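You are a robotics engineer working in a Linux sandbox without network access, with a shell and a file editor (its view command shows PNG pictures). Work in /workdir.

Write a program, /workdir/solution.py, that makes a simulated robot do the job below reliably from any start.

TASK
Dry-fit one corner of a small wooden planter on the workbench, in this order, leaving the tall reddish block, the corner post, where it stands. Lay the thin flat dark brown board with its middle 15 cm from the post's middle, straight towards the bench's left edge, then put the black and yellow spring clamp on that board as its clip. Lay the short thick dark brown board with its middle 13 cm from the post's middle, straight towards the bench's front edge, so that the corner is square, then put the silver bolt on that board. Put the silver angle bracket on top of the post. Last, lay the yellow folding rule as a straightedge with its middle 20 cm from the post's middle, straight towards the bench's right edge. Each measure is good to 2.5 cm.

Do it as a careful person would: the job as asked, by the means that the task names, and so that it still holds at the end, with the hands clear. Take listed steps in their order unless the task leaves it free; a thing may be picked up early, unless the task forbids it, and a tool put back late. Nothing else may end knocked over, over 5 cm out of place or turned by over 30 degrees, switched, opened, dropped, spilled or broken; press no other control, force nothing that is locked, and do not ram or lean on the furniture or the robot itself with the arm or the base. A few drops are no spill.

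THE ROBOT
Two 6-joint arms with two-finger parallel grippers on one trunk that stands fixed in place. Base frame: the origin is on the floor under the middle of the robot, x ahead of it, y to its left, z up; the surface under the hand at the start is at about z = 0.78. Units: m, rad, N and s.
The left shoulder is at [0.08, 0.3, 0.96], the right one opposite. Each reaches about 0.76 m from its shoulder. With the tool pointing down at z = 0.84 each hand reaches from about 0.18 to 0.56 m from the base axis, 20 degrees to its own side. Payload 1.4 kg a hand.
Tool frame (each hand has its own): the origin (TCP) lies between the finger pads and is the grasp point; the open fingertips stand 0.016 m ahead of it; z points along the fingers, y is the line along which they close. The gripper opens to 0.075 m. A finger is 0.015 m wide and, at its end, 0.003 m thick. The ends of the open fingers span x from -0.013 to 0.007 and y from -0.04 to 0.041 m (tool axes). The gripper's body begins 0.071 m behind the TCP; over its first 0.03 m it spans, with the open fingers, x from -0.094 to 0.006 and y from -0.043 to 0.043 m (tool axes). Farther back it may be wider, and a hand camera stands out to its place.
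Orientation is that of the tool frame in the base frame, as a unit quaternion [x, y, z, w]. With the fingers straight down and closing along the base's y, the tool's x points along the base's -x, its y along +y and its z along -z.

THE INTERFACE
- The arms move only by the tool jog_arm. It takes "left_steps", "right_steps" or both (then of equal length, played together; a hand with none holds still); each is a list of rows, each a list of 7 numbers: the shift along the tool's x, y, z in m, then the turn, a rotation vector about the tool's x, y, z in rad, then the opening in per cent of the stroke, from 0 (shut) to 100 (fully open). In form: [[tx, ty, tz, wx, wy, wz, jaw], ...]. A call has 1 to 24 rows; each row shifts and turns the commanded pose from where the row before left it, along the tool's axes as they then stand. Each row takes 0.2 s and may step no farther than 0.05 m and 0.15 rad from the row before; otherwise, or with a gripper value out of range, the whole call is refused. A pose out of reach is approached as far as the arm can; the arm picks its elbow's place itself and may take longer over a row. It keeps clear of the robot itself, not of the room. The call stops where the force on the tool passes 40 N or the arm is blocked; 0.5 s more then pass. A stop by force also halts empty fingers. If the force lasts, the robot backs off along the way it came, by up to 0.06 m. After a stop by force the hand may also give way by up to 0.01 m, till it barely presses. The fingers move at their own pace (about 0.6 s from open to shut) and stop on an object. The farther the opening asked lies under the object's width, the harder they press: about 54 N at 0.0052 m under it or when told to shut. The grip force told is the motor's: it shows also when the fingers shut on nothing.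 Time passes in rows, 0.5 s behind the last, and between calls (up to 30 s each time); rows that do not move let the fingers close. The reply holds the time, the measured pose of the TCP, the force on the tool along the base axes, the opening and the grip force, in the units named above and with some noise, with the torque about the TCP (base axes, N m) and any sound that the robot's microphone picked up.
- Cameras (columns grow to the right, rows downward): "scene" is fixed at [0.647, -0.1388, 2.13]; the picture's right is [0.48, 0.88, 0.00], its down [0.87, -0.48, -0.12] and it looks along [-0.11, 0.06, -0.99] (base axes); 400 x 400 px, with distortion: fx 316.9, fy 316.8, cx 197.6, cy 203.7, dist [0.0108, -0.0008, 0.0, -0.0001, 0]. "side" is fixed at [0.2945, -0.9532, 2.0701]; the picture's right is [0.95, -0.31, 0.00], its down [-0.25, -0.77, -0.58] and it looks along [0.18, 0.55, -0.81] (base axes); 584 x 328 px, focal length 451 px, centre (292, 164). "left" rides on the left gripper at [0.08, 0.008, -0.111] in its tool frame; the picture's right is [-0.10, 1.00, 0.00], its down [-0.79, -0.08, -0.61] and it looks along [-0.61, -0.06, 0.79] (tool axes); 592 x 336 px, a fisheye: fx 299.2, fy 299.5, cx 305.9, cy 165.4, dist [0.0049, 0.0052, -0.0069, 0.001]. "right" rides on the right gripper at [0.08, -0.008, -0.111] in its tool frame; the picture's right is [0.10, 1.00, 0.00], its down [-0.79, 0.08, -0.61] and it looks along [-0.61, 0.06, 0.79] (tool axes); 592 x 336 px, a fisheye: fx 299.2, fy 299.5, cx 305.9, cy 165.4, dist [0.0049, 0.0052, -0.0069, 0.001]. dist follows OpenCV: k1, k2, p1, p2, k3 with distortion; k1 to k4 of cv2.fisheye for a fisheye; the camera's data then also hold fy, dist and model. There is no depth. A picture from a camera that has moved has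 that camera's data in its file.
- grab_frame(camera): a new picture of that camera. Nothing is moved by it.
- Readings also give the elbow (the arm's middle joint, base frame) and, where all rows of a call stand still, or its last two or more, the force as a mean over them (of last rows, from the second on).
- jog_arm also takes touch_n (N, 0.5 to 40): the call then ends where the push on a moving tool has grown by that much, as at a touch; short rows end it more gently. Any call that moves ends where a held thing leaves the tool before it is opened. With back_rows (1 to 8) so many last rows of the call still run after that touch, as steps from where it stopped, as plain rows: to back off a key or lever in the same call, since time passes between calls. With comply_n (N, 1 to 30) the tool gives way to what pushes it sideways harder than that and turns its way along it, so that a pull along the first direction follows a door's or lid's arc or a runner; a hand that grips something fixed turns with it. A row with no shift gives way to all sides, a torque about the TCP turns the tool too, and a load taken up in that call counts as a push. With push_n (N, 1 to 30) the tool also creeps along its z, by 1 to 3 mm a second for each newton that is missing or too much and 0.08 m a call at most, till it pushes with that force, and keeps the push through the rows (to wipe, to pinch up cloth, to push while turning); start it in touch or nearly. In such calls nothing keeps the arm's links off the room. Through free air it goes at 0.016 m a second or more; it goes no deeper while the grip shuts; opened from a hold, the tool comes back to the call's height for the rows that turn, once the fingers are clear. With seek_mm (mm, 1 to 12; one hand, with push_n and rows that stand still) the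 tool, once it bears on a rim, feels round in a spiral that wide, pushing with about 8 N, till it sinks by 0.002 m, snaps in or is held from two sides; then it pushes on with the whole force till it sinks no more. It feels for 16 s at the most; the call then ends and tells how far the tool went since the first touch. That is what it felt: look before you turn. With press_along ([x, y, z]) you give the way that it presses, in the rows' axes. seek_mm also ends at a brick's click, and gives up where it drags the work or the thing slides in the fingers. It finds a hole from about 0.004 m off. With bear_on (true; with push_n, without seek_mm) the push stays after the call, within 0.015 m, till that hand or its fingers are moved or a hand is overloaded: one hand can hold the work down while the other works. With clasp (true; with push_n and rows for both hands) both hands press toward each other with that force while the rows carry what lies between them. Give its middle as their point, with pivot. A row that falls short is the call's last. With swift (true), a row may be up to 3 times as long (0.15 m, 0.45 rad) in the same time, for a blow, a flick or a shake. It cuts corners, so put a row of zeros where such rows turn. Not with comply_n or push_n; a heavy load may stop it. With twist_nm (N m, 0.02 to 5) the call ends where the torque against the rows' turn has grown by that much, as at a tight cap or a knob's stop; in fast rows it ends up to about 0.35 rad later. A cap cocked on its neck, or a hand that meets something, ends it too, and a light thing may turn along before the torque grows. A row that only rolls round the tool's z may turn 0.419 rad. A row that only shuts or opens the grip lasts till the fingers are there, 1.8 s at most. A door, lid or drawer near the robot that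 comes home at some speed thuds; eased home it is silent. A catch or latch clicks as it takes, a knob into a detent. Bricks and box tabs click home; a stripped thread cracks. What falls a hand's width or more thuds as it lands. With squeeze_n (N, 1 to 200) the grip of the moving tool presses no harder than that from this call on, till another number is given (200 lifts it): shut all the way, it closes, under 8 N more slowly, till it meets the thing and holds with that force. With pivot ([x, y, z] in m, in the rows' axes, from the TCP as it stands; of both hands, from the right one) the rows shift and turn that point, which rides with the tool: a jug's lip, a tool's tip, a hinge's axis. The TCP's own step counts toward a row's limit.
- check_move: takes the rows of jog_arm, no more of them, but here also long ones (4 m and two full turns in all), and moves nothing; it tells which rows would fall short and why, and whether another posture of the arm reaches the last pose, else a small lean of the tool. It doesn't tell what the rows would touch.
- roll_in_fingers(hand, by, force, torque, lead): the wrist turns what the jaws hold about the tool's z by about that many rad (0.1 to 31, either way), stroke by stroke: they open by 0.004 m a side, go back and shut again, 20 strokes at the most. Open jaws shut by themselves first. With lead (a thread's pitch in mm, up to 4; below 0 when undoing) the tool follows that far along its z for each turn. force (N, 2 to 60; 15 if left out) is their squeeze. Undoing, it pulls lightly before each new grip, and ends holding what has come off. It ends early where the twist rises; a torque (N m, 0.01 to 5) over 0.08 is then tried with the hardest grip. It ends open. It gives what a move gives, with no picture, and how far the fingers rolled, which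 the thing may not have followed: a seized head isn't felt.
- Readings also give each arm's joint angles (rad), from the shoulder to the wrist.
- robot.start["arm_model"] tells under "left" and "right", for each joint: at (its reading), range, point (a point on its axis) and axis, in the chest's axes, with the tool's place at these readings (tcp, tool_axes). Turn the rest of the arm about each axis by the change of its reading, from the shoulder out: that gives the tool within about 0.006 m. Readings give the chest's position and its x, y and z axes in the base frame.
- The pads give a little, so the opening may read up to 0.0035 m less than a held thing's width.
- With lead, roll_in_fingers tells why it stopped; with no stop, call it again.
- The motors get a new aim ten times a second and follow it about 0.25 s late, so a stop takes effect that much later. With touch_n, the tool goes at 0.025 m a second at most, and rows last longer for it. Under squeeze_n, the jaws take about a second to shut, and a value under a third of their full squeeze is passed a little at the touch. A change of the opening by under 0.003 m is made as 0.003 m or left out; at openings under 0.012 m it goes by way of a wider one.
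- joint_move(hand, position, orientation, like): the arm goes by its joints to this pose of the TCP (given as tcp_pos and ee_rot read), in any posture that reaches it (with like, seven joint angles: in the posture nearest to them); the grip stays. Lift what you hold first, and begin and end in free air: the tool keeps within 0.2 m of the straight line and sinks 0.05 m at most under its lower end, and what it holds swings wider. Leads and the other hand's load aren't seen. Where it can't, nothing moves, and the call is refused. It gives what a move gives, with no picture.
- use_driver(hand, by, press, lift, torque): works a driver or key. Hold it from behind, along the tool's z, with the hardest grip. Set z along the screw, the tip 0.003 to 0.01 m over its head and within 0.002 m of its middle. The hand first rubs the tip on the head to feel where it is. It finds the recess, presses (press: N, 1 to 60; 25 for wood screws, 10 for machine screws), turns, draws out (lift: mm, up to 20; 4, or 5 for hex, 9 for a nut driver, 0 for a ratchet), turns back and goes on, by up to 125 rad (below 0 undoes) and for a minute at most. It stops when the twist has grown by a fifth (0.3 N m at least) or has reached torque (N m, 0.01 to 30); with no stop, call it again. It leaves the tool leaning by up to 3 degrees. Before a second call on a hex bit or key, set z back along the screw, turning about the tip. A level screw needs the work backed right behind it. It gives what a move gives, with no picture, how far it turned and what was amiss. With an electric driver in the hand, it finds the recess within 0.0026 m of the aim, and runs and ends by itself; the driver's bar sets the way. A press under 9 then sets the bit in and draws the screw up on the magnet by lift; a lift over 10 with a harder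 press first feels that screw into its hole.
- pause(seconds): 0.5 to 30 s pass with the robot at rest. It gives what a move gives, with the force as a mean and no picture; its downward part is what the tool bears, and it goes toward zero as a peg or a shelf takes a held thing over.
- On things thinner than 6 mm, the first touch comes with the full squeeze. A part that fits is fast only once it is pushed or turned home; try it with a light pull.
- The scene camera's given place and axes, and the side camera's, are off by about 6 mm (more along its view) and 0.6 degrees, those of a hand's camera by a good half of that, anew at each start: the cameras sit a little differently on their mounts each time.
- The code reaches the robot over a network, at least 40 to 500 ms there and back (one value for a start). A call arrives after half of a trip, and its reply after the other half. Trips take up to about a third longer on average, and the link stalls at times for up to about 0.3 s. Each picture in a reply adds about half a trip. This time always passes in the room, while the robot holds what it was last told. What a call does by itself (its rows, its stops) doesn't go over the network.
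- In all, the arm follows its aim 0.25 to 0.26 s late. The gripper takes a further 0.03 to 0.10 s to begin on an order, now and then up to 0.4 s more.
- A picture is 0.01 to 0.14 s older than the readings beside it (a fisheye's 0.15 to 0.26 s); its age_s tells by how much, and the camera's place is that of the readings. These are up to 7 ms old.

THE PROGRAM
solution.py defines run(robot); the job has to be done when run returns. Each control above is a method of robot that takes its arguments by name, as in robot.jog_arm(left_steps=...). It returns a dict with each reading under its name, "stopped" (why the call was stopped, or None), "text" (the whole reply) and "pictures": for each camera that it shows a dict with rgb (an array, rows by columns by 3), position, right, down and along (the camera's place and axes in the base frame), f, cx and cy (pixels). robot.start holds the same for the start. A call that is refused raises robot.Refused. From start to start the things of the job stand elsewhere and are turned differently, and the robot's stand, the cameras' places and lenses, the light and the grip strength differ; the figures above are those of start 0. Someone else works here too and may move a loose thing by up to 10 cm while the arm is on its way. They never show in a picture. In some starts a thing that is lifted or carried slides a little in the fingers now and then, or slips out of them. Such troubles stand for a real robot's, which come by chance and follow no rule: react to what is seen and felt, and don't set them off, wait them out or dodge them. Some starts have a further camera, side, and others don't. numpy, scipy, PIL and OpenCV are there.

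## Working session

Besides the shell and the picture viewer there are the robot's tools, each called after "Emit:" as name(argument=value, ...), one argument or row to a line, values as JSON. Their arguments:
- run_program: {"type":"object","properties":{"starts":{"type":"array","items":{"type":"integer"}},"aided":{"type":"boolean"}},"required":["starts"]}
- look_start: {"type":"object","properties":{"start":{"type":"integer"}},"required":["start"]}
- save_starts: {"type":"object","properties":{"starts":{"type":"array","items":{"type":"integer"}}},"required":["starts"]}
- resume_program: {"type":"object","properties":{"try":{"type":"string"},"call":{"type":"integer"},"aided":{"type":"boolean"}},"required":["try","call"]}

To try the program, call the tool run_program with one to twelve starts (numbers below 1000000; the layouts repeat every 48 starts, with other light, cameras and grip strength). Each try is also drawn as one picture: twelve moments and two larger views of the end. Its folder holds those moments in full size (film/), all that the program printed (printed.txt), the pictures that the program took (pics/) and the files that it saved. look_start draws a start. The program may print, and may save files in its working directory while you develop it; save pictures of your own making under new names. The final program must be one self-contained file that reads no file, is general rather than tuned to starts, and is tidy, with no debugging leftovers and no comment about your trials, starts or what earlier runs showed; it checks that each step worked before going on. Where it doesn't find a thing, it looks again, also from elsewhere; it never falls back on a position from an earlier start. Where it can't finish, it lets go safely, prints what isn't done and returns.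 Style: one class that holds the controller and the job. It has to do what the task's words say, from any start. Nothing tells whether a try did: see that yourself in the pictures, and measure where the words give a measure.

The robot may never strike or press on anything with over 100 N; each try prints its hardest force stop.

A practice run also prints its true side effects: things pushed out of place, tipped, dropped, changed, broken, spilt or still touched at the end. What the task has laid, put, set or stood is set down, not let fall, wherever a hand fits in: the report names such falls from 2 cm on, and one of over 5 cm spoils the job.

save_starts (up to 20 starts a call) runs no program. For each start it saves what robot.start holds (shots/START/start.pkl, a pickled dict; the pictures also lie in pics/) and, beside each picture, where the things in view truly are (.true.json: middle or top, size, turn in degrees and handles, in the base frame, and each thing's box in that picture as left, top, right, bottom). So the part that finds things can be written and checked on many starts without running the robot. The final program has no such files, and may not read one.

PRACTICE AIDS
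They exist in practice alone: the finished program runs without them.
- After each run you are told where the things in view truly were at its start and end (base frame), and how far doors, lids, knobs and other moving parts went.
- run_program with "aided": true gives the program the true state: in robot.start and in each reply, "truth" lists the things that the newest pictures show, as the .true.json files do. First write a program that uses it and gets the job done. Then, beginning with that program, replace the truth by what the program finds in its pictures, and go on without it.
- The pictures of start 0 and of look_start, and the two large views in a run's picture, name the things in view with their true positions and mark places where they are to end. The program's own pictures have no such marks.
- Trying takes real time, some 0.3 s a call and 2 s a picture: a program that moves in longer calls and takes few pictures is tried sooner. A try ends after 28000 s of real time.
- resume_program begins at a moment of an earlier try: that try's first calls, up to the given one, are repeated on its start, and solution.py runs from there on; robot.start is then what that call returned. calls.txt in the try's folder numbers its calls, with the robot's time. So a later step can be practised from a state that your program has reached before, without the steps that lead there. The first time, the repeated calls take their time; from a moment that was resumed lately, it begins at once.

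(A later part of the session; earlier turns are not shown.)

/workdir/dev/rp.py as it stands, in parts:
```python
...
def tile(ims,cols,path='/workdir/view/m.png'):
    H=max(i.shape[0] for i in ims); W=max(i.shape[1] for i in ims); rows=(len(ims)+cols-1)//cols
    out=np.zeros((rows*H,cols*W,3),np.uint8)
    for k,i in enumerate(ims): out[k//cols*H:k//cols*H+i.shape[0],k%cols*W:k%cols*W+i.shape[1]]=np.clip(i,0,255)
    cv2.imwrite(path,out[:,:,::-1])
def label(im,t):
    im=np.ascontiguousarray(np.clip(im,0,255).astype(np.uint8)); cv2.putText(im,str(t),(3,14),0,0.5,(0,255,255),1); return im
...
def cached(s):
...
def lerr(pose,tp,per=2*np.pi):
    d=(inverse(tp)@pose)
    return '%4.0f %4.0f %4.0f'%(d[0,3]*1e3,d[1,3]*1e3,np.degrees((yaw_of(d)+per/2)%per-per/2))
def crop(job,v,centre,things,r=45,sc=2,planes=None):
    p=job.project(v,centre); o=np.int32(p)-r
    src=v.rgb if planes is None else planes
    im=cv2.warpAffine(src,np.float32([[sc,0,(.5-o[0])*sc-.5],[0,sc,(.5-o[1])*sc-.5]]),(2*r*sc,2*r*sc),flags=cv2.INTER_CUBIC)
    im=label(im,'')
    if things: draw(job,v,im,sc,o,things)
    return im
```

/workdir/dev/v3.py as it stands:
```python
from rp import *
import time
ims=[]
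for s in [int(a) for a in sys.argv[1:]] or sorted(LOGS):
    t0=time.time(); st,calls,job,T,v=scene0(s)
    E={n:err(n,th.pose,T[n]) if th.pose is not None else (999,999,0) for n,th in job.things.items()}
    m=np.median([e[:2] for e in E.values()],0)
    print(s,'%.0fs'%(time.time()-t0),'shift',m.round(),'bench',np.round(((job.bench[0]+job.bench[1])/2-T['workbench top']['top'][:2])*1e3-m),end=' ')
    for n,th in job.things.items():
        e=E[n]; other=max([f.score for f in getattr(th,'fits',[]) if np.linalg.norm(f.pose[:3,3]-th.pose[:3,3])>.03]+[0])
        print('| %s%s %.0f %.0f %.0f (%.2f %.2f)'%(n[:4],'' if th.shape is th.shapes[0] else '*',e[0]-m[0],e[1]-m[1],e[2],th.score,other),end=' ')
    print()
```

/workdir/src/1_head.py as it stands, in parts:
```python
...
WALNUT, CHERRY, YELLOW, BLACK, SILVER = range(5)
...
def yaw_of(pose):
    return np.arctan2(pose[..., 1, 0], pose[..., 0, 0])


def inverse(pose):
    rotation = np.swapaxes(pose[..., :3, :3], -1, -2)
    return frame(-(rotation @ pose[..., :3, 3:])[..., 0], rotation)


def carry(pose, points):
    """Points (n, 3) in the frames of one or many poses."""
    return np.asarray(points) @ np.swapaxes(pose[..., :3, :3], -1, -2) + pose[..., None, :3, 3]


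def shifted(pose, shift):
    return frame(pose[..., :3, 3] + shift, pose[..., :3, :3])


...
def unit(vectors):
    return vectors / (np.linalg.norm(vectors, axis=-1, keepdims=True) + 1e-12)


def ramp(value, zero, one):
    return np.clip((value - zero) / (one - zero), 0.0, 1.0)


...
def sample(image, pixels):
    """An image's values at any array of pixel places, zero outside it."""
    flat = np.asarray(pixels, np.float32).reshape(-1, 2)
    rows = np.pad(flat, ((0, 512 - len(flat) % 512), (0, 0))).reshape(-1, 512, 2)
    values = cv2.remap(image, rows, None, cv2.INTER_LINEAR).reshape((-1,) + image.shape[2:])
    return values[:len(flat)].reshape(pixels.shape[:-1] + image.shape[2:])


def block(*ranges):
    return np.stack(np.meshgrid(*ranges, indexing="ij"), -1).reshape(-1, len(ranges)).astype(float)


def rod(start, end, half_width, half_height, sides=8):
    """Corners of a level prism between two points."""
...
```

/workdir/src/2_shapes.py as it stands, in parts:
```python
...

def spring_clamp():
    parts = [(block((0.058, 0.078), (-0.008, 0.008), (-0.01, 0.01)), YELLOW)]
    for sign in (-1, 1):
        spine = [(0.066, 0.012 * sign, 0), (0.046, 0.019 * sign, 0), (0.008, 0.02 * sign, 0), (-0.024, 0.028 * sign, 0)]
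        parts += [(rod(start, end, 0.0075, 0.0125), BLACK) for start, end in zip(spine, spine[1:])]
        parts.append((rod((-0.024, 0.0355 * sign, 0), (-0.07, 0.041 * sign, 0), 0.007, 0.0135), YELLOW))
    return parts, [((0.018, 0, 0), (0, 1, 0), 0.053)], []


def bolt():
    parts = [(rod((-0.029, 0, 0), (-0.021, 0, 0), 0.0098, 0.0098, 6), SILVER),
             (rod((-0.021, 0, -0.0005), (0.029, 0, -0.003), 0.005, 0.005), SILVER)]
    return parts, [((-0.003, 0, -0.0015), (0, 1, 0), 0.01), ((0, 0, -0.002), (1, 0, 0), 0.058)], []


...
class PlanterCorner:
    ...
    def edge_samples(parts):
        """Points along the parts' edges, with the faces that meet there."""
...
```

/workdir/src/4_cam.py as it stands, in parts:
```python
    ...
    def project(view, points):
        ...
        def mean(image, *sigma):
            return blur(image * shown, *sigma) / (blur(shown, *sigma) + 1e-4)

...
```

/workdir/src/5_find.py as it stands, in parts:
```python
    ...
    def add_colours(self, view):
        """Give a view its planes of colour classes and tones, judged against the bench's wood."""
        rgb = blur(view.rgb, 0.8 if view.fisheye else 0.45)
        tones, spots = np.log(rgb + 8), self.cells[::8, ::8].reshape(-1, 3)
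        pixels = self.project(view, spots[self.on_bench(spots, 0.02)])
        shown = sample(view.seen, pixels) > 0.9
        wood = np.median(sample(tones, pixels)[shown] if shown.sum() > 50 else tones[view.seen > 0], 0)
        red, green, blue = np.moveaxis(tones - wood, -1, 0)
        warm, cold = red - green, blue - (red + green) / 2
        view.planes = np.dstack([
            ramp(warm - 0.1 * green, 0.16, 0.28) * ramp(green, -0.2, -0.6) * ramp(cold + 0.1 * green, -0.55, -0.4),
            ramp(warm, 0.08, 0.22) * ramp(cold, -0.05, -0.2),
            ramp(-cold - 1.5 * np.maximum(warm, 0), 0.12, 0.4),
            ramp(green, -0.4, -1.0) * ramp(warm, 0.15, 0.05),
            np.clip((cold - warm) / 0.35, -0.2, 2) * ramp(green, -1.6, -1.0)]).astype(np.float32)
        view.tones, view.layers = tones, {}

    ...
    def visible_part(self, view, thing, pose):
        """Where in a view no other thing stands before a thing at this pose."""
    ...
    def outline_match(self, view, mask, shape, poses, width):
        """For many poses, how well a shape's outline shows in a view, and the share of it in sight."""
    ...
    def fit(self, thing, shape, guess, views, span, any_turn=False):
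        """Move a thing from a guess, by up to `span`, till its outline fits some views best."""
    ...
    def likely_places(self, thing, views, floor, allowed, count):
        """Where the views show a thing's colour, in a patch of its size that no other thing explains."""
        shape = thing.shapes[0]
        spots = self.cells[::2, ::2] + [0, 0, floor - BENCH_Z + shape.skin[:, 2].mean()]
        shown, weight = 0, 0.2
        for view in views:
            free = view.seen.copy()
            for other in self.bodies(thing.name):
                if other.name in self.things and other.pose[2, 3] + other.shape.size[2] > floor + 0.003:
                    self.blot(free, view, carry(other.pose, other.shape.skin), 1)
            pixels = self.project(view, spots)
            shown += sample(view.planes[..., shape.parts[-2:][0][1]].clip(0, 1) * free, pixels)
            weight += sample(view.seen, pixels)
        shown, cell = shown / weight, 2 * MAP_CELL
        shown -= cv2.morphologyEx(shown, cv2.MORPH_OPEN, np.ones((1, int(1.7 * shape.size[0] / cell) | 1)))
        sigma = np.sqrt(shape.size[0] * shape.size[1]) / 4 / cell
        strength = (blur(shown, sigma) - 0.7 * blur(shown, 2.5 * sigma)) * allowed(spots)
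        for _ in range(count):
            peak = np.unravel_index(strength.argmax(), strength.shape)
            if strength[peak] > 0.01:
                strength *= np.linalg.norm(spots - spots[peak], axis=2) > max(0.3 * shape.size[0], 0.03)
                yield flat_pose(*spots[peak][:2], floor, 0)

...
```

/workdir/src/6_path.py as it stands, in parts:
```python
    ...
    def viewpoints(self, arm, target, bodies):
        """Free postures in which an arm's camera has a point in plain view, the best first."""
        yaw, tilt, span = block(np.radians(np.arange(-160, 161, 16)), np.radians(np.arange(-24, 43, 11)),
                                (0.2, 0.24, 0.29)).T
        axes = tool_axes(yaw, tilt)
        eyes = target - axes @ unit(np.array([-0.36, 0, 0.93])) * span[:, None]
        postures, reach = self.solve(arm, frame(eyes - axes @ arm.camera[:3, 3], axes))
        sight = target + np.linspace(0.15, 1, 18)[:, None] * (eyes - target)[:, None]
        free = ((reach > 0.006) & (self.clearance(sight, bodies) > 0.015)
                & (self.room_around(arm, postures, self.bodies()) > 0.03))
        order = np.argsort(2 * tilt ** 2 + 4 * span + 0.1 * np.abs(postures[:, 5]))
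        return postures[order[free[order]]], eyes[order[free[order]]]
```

```bash
cd /workdir
cd dev; export OMP_NUM_THREADS=1
cat > v9.py <<'E'
from rp import *
ims=[];ims2=[]
for s in (0,4,8,17,30,33):
    job,V,T,tp=cached(s); v=V[5]; th=job.things['clamp']; p=tp('clamp',T['clamp'])
    f=job.fit(th,th.shape,p,[v],0.02)
    a,b=np.meshgrid(np.arange(-.09,.09,.0006),np.arange(-.06,.06,.0006))
    w=V[5] if 0 else min(V[1:6],key=lambda w: np.linalg.norm((w.pose[:2,3]-p[:2,3]))+9*(sample(w.seen,job.project(w,carry(p,th.shape.skin))).mean()<.9))
    im=label(sample(w.rgb,job.project(w,np.dstack([a,b,0*a+.012])@p[:3,:3].T+p[:3,3])),s)
    for t in np.arange(-.08,.081,.02): cv2.line(im,(int((t+.09)/.0006),0),(int((t+.09)/.0006),6),(0,255,0),1)
    for t in np.arange(-.04,.041,.02): cv2.line(im,(0,int((t+.06)/.0006)),(6,int((t+.06)/.0006)),(0,255,0),1)
    ims.append(im); ims2.append(cv2.resize(crop(job,v,p[:3,3],[f],r=120,sc=2),(300,300),interpolation=cv2.INTER_AREA))
    print(s,lerr(f.pose,p),f.score)
tile(ims+ims2,6)
E
python v9.py
```

```text
0    5   -1    0 0.37653752556823183
4    2   -1   -1 0.40592433908047715
8   -3   -1    1 0.4128949281404772
17  -10    9    4 0.23266010356299077
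30    5    4   -5 0.2473270827489109
33   -1   -1   -1 0.4501461225526053
```

View /workdir/view/m.png

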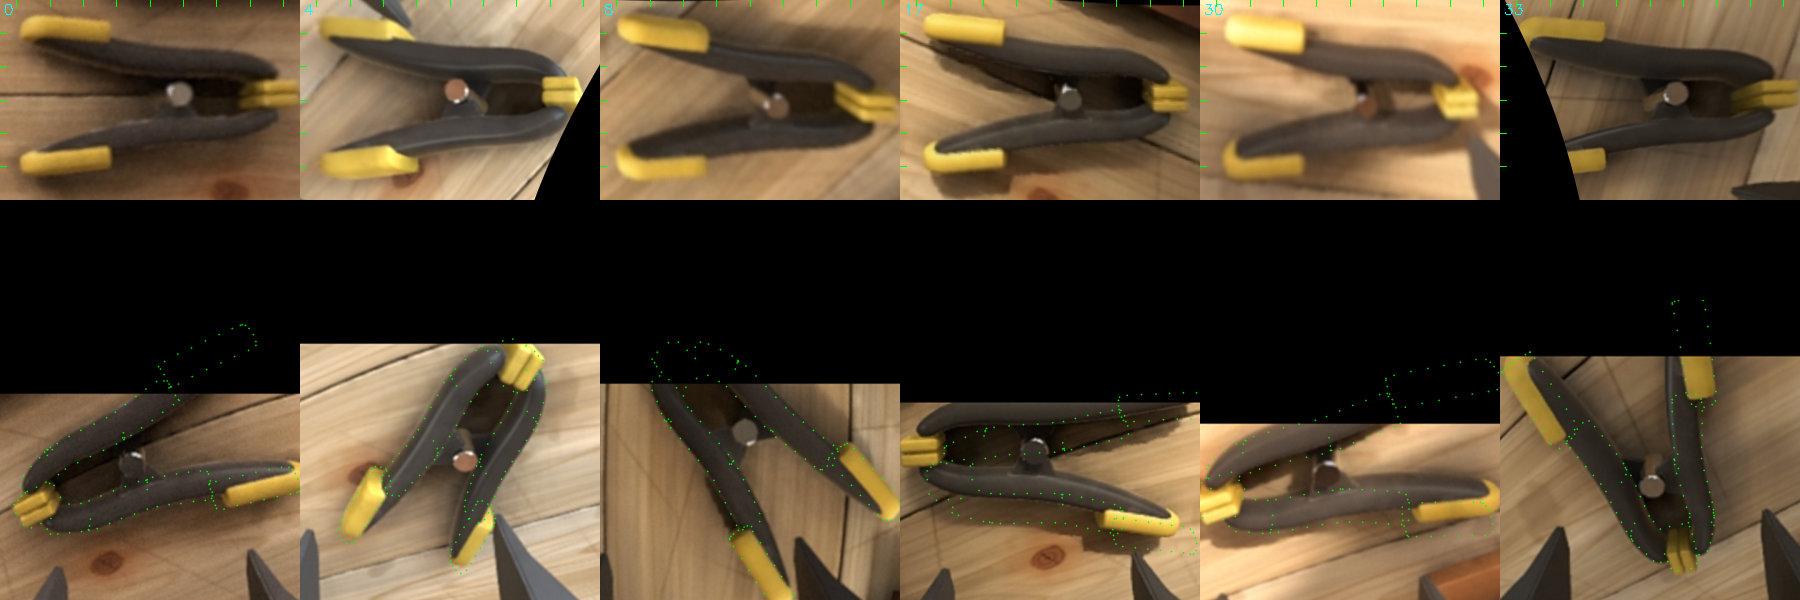

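```bash
cd /workdir/dev; export OMP_NUM_THREADS=1
cat > v10.py <<'E'
from rp import *
from scipy.optimize import minimize
def model(p):
    p=np.array(p)*1e-3
    a0,y0,a1,y1,y2,y3,y4,w,h,we,g0,g1,gy0,gy1,gw,gh,t0,t1,tw,th=p
    parts=[(block((t0,t1),(-tw,tw),(-th,th)),YELLOW)]
    for sign in(-1,1):
        sp=[(a0,y0*sign,0),(a1,y1*sign,0),(0.008,y2*sign,0),(-0.026,y3*sign,0),(-0.066,y4*sign,0)]
        parts.append((rod((g0,gy0*sign,0),(g1,gy1*sign,0),gw,gh),YELLOW))
        parts+=[(rod(a,b,ww,h),BLACK) for a,b,ww in zip(sp,sp[1:],(w,w,w,we))]
    return parts,[((0.018,0,0),(0,1,0),0.053)],[]
p=np.array([70,12,48,19,19.5,26,33,8,10,6,-26,-76,37,41,7,12,56,80,8,11.])
data=[]
for s in (0,4,7,8,9,16,17,30,31,33):
    job,V,T,tp=cached(s); q=tp('clamp',T['clamp']); th=job.things['clamp']
    vs=[w for w in V[1:6] if sample(w.seen,job.project(w,carry(q,th.shape.skin))).mean()>.6]
    data.append([q,vs,[job.visible_part(w,th,q) for w in vs],{n:t.pose for n,t in job.things.items()}])
job.build_grasps=lambda *a:None
def shape(p):
    parts=model(p)[0]; parts=[(a+[0,0,.0115],c) for a,c in parts]
    return Record(parts=parts,edges=job.edge_samples(parts),holes=[],size=np.array([.155,.094,.023]),period=2*np.pi)
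def score(p):
    sh=shape(p); t=w=0
    for q,vs,ms,_ in data:
        for v,m in zip(vs,ms):
            a,b=job.outline_match(v,m,sh,q[None],.002); t+=a[0]*b[0]; w+=b[0]
    return t/w
for it in range(4):
    sh=shape(p)
    for d in data:
        for n,q in d[3].items(): job.things[n].pose=q
        d[0]=job.fit(th,sh,d[0],d[1],0.009).pose
    best=score(p)
    for k in list(range(len(p)))*2:
        for dd in (1.5,-1.5,.5,-.5):
            q=p.copy(); q[k]+=dd; sc=score(q)
            if sc>best+2e-4: best,p=sc,q; break
    print(round(best,3),p.tolist(),flush=True)
E
timeout 560 python v10.py
```

```text
0.436 [67.0, 11.0, 49.0, 20.5, 21.0, 25.5, 36.0, 6.5, 12.0, 7.0, -28.0, -74.0, 36.5, 40.5, 7.0, 12.0, 59.0, 78.5, 6.5, 11.0]
0.447 [65.5, 11.0, 48.5, 19.0, 21.0, 25.5, 36.5, 7.0, 12.0, 7.0, -28.0, -72.5, 36.5, 40.0, 7.5, 11.5, 59.0, 78.5, 6.5, 11.0]
0.448 [65.5, 11.0, 48.5, 19.0, 21.0, 25.5, 36.5, 7.0, 12.0, 7.0, -28.0, -72.5, 36.5, 40.0, 7.5, 11.5, 59.0, 78.5, 6.5, 11.0]
0.448 [65.5, 11.0, 48.5, 19.0, 21.0, 25.5, 36.5, 7.0, 12.0, 7.0, -28.0, -72.5, 36.5, 40.0, 7.5, 11.5, 59.0, 78.5, 6.5, 11.0]
```

```bash
cd /workdir; python - <<'E'
p='/workdir/src/2_shapes.py'; s=open(p).read()
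a=s.index("def spring_clamp"); b=s.index("def bolt")
s=s[:a]+'''def spring_clamp():
    parts = [(block((0.059, 0.078), (-0.0065, 0.0065), (-0.011, 0.011)), YELLOW)]
    for sign in (-1, 1):
        spine = np.c_[[0.066, 0.048, 0.008, -0.026, -0.066], sign * np.array([11, 19, 21, 25.5, 36]) / 1000, np.zeros(5)]
        parts.append((rod((-0.028, 0.0365 * sign, 0), (-0.074, 0.04 * sign, 0), 0.0075, 0.012), YELLOW))
        parts += [(rod(start, end, 0.007, 0.012), BLACK) for start, end in zip(spine, spine[1:])]
    return parts, [((0.018, 0, 0), (0, 1, 0), 0.053)], []


'''+s[b:]
open(p,'w').write(s)
p='/workdir/src/5_find.py'; s=open(p).read()
s=s.replace("ramp(green, -0.4, -1.0) * ramp(warm, 0.15, 0.05),","ramp(green, -0.3, -0.8) * ramp(cold - warm, -0.05, 0.2),")
s=s.replace("shape.parts[-2:][0][1]","shape.parts[-1][1]")
open(p,'w').write(s)
p='/workdir/src/6_path.py'; s=open(p).read()
s=s.replace("unit(np.array([-0.36, 0, 0.93]))","unit(np.array([-0.45, 0, 0.89]))")
open(p,'w').write(s)
E
cd dev; export OMP_NUM_THREADS=1
cat > v11.py <<'E'
from rp import *
rng=np.random.default_rng(0)
for s in [int(a) for a in sys.argv[1:]]:
    job,V,T,tp=cached(s); line='%2d '%s
    for n in ('clamp','thin board','thick board','rule','post'):
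        th=job.things[n]; p=tp(n,T[n]); r=[]
        for v in V:
            if sample(job.visible_part(v,th,p),job.project(v,carry(p,th.shape.skin))).mean()<.45 or (v.fisheye and np.linalg.norm(v.pose[:3,3]-p[:3,3])>.42): continue
            f=job.fit(th,th.shape,shifted(p,[*rng.uniform(-.008,.008,2),0]),[v],0.015); d=inverse(p)@f.pose
            r.append((np.hypot(*d[:2,3])*1e3,abs(np.degrees(yaw_of(d))),f.score))
        r=np.array(r); line+='| %s n%d e%.0f/%.0f y%.0f s%.2f-%.2f '%(n[:5],len(r),np.median(r[:,0]),r[:,0].max(),r[:,1].max(),r[:,2].min(),r[:,2].max())
    print(line)
print({n:[len(sh.grasps.poses) for sh in t.shapes] for n,t in job.things.items()})
E
(timeout 550 python v11.py 0 3 4 7 8 9 10 16 > /tmp/a.txt 2>&1 &  timeout 550 python v11.py 17 22 25 30 31 33 35 > /tmp/b.txt 2>&1; wait); cat /tmp/a.txt /tmp/b.txt; (timeout 550 python v3.py 0 3 4 7 8 9 10 16 > /tmp/a.txt 2>&1 &  timeout 550 python v3.py 17 22 25 30 31 33 35 > /tmp/b.txt 2>&1; wait); cat /tmp/a.txt /tmp/b.txt | cut -d'|' -f2-
```

```text
 0 | clamp n6 e3/4 y1 s0.41-0.60 | thin  n4 e2/2 y0 s0.56-0.77 | thick n4 e1/1 y0 s0.66-0.83 | rule n2 e1/1 y1 s0.68-0.74 | post n3 e1/2 y1 s0.43-0.64 
 3 | clamp n6 e2/4 y1 s0.45-0.53 | thin  n4 e1/1 y0 s0.56-0.73 | thick n7 e2/4 y2 s0.34-0.75 | rule n4 e2/3 y0 s0.69-0.73 | post n6 e3/17 y11 s0.40-0.66 
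 4 | clamp n5 e2/5 y3 s0.41-0.56 | thin  n4 e1/3 y1 s0.64-0.78 | thick n3 e2/4 y3 s0.52-0.72 | rule n2 e1/1 y0 s0.63-0.71 | post n6 e3/7 y5 s0.43-0.62 
 7 | clamp n5 e3/5 y3 s0.41-0.56 | thin  n3 e3/5 y1 s0.60-0.75 | thick n5 e1/3 y0 s0.64-0.80 | rule n2 e1/1 y0 s0.54-0.64 | post n5 e2/3 y1 s0.51-0.71 
 8 | clamp n8 e3/8 y7 s0.27-0.58 | thin  n4 e3/5 y0 s0.59-0.80 | thick n4 e1/1 y1 s0.68-0.80 | rule n2 e1/2 y1 s0.69-0.78 | post n5 e1/12 y8 s0.35-0.71 
 9 | clamp n4 e3/4 y1 s0.40-0.61 | thin  n6 e1/4 y2 s0.36-0.76 | thick n4 e1/2 y1 s0.67-0.78 | rule n2 e3/3 y0 s0.73-0.73 | post n7 e2/4 y6 s0.32-0.60 
10 | clamp n5 e2/2 y1 s0.40-0.65 | thin  n3 e1/3 y0 s0.51-0.73 | thick n4 e2/4 y3 s0.60-0.74 | rule n3 e2/3 y1 s0.61-0.70 | post n8 e2/18 y16 s0.25-0.61 
16 | clamp n4 e4/5 y1 s0.39-0.58 | thin  n7 e2/4 y1 s0.47-0.72 | thick n3 e2/3 y1 s0.67-0.70 | rule n4 e2/3 y0 s0.66-0.75 | post n4 e3/6 y5 s0.41-0.58 
Traceback (most recent call last):
  File "/workdir/dev/v11.py", line 13, in <module>
    print({n:[len(sh.grasps.poses) for sh in t.shapes] for n,t in job.things.items()})
                  ^^^^^^^^^^^^^^^
AttributeError: 'types.SimpleNamespace' object has no attribute 'poses'
17 | clamp n5 e4/6 y2 s0.38-0.54 | thin  n3 e4/5 y3 s0.52-0.62 | thick n3 e2/4 y1 s0.62-0.64 | rule n3 e1/2 y0 s0.63-0.70 | post n7 e4/6 y3 s0.51-0.72 
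22 | clamp n5 e7/8 y1 s0.32-0.52 | thin  n6 e5/8 y1 s0.43-0.70 | thick n3 e6/7 y1 s0.60-0.66 | rule n1 e18/18 y1 s0.75-0.75 | post n6 e5/7 y4 s0.49-0.66 
25 | clamp n3 e5/6 y1 s0.45-0.55 | thin  n7 e1/2 y0 s0.58-0.77 | thick n6 e1/1 y1 s0.67-0.77 | rule n4 e1/2 y0 s0.56-0.72 | post n6 e2/31 y16 s0.45-0.66 
30 | clamp n5 e5/6 y2 s0.35-0.44 | thin  n4 e7/23 y4 s0.44-0.70 | thick n5 e2/3 y1 s0.63-0.70 | rule n1 e3/3 y0 s0.62-0.62 | post n9 e2/5 y5 s0.31-0.65 
31 | clamp n6 e1/3 y2 s0.38-0.53 | thin  n4 e2/4 y1 s0.58-0.69 | thick n6 e2/5 y1 s0.36-0.75 | rule n2 e3/5 y0 s0.54-0.61 | post n7 e5/9 y10 s0.28-0.62 
33 | clamp n3 e0/2 y0 s0.46-0.63 | thin  n7 e1/2 y1 s0.50-0.79 | thick n5 e2/3 y1 s0.56-0.70 | rule n3 e1/2 y0 s0.58-0.71 | post n3 e1/4 y2 s0.56-0.72 
35 | clamp n6 e2/3 y1 s0.36-0.57 | thin  n5 e1/1 y0 s0.46-0.75 | thick n5 e1/6 y1 s0.44-0.74 | rule n2 e4/7 y2 s0.63-0.69 | post n5 e3/12 y6 s0.37-0.58 
Traceback (most recent call last):
  File "/workdir/dev/v11.py", line 13, in <module>
    print({n:[len(sh.grasps.poses) for sh in t.shapes] for n,t in job.things.items()})
                  ^^^^^^^^^^^^^^^
AttributeError: 'types.SimpleNamespace' object has no attribute 'poses'
 post 3 0 0 (0.64 0.00) | thin 0 2 -0 (0.76 0.44) | thic -2 -1 0 (0.66 0.33) | rule -3 -3 0 (0.68 0.57) | clam -0 1 -2 (0.42 0.27) | brac 1 1 -3 (0.47 0.22) | bolt 0 -6 3 (0.36 0.28) 
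 post -2 1 -3 (0.59 0.30) | thin 1 -1 -0 (0.73 0.47) | thic 0 1 0 (0.75 0.32) | rule 1 0 0 (0.69 0.54) | clam -1 1 -0 (0.45 0.24) | brac 20 -4 91 (0.41 0.15) | bolt -1 -3 -0 (0.37 0.33) 
 post -3 -2 -0 (0.62 0.00) | thin 4 -1 -1 (0.78 0.44) | thic 0 2 -1 (0.72 0.37) | rule -3 1 -0 (0.71 0.55) | clam 1 0 -3 (0.41 0.00) | brac -2 1 -0 (0.32 0.21) | bolt 0 -1 172 (0.28 0.28) 
 post 3 -2 0 (0.71 0.32) | thin 2 1 -1 (0.75 0.34) | thic 0 0 -1 (0.68 0.47) | rule -2 2 -1 (0.64 0.50) | clam 2 5 2 (0.41 0.24) | brac -1 -2 176 (0.39 0.21) | bolt -4 -1 -0 (0.34 0.23) 
 post 1 1 0 (0.67 0.32) | thin -3 1 0 (0.74 0.42) | thic -0 0 1 (0.68 0.27) | rule 0 -1 -0 (0.69 0.55) | clam -0 -2 1 (0.37 0.24) | brac 2 1 -179 (0.45 0.18) | bolt 0 -1 3 (0.25 0.23) 
 post 0 -1 -0 (0.60 0.27) | thin 1 -0 0 (0.74 0.40) | thic -0 1 -0 (0.78 0.40) | rule 0 2 -0 (0.73 0.61) | clam 1 0 1 (0.40 0.00) | brac -3 0 177 (0.34 0.31) | bolt -5 -4 3 (0.35 0.26) 
 post 0 4 2 (0.52 0.00) | thin -2 0 1 (0.73 0.45) | thic 2 -1 1 (0.69 0.39) | rule 3 -2 0 (0.70 0.57) | clam -3 3 1 (0.40 0.00) | brac -9 -9 88 (0.31 0.28) | bolt 0 2 1 (0.24 0.18) 
 post -1 -2 1 (0.58 0.25) | thin 1 -1 -0 (0.71 0.27) | thic 0 -0 -0 (0.67 0.33) | rule 0 1 -0 (0.66 0.53) | clam 2 1 -1 (0.39 0.00) | brac -2 1 -0 (0.44 0.25) | bolt -3 0 1 (0.30 0.28) 
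 post 2 1 0 (0.68 0.00) | thin 3 -1 0 (0.62 0.38) | thic 2 0 1 (0.64 0.00) | rule -0 0 0 (0.68 0.49) | clam -3 -2 -2 (0.38 0.14) | brac 0 0 -1 (0.36 0.31) | bolt -3 -0 0 (0.47 0.28) 
 post 1 2 -0 (0.65 0.56) | thin 4 -1 -1 (0.57 0.31) | thic -2 2 -1 (0.66 0.34) | rule -5 -22 -1 (0.64 0.58) | clam 0 0 -0 (0.32 0.19) | brac 0 -1 3 (0.47 0.20) | bolt -267 90 84 (0.27 0.27) 
 post 0 3 -1 (0.66 0.00) | thin 0 2 1 (0.76 0.49) | thic 2 1 1 (0.75 0.00) | rule 3 -1 0 (0.62 0.52) | clam -5 0 -0 (0.45 0.17) | brac -7 -13 90 (0.30 0.19) | bolt -1 -3 -6 (0.34 0.30) 
 post 2 1 1 (0.65 0.27) | thin 2 -0 -0 (0.70 0.38) | thic 0 2 -1 (0.70 0.41) | rule -1 -3 -1 (0.60 0.51) | clam 0 -4 -2 (0.35 0.20) | brac -4 0 4 (0.34 0.24) | bolt -102 692 -169 (0.33 0.25) 
 post 0 0 -1 (0.62 0.35) | thin 4 -3 1 (0.69 0.45) | thic 0 2 1 (0.64 0.37) | rule 2 6 -0 (0.54 0.43) | clam -0 -1 1 (0.38 0.20) | brac -13 -14 92 (0.35 0.20) | bolt -2 1 -1 (0.45 0.27) 
 post 0 0 0 (0.72 0.00) | thin 1 -1 0 (0.74 0.41) | thic 2 1 -0 (0.59 0.35) | rule -2 0 -1 (0.64 0.50) | clam 2 -1 -0 (0.46 0.18) | brac -2 -1 1 (0.54 0.23) | bolt -2 0 -173 (0.32 0.31) 
 post -1 -1 0 (0.58 0.00) | thin 0 0 -1 (0.73 0.46) | thic 0 -1 -1 (0.66 0.00) | rule -2 -2 -1 (0.63 0.51) | clam 0 1 0 (0.36 0.00) | brac -11 7 -172 (0.34 0.20) | bolt 1 612 173 (0.28 0.20) 
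```

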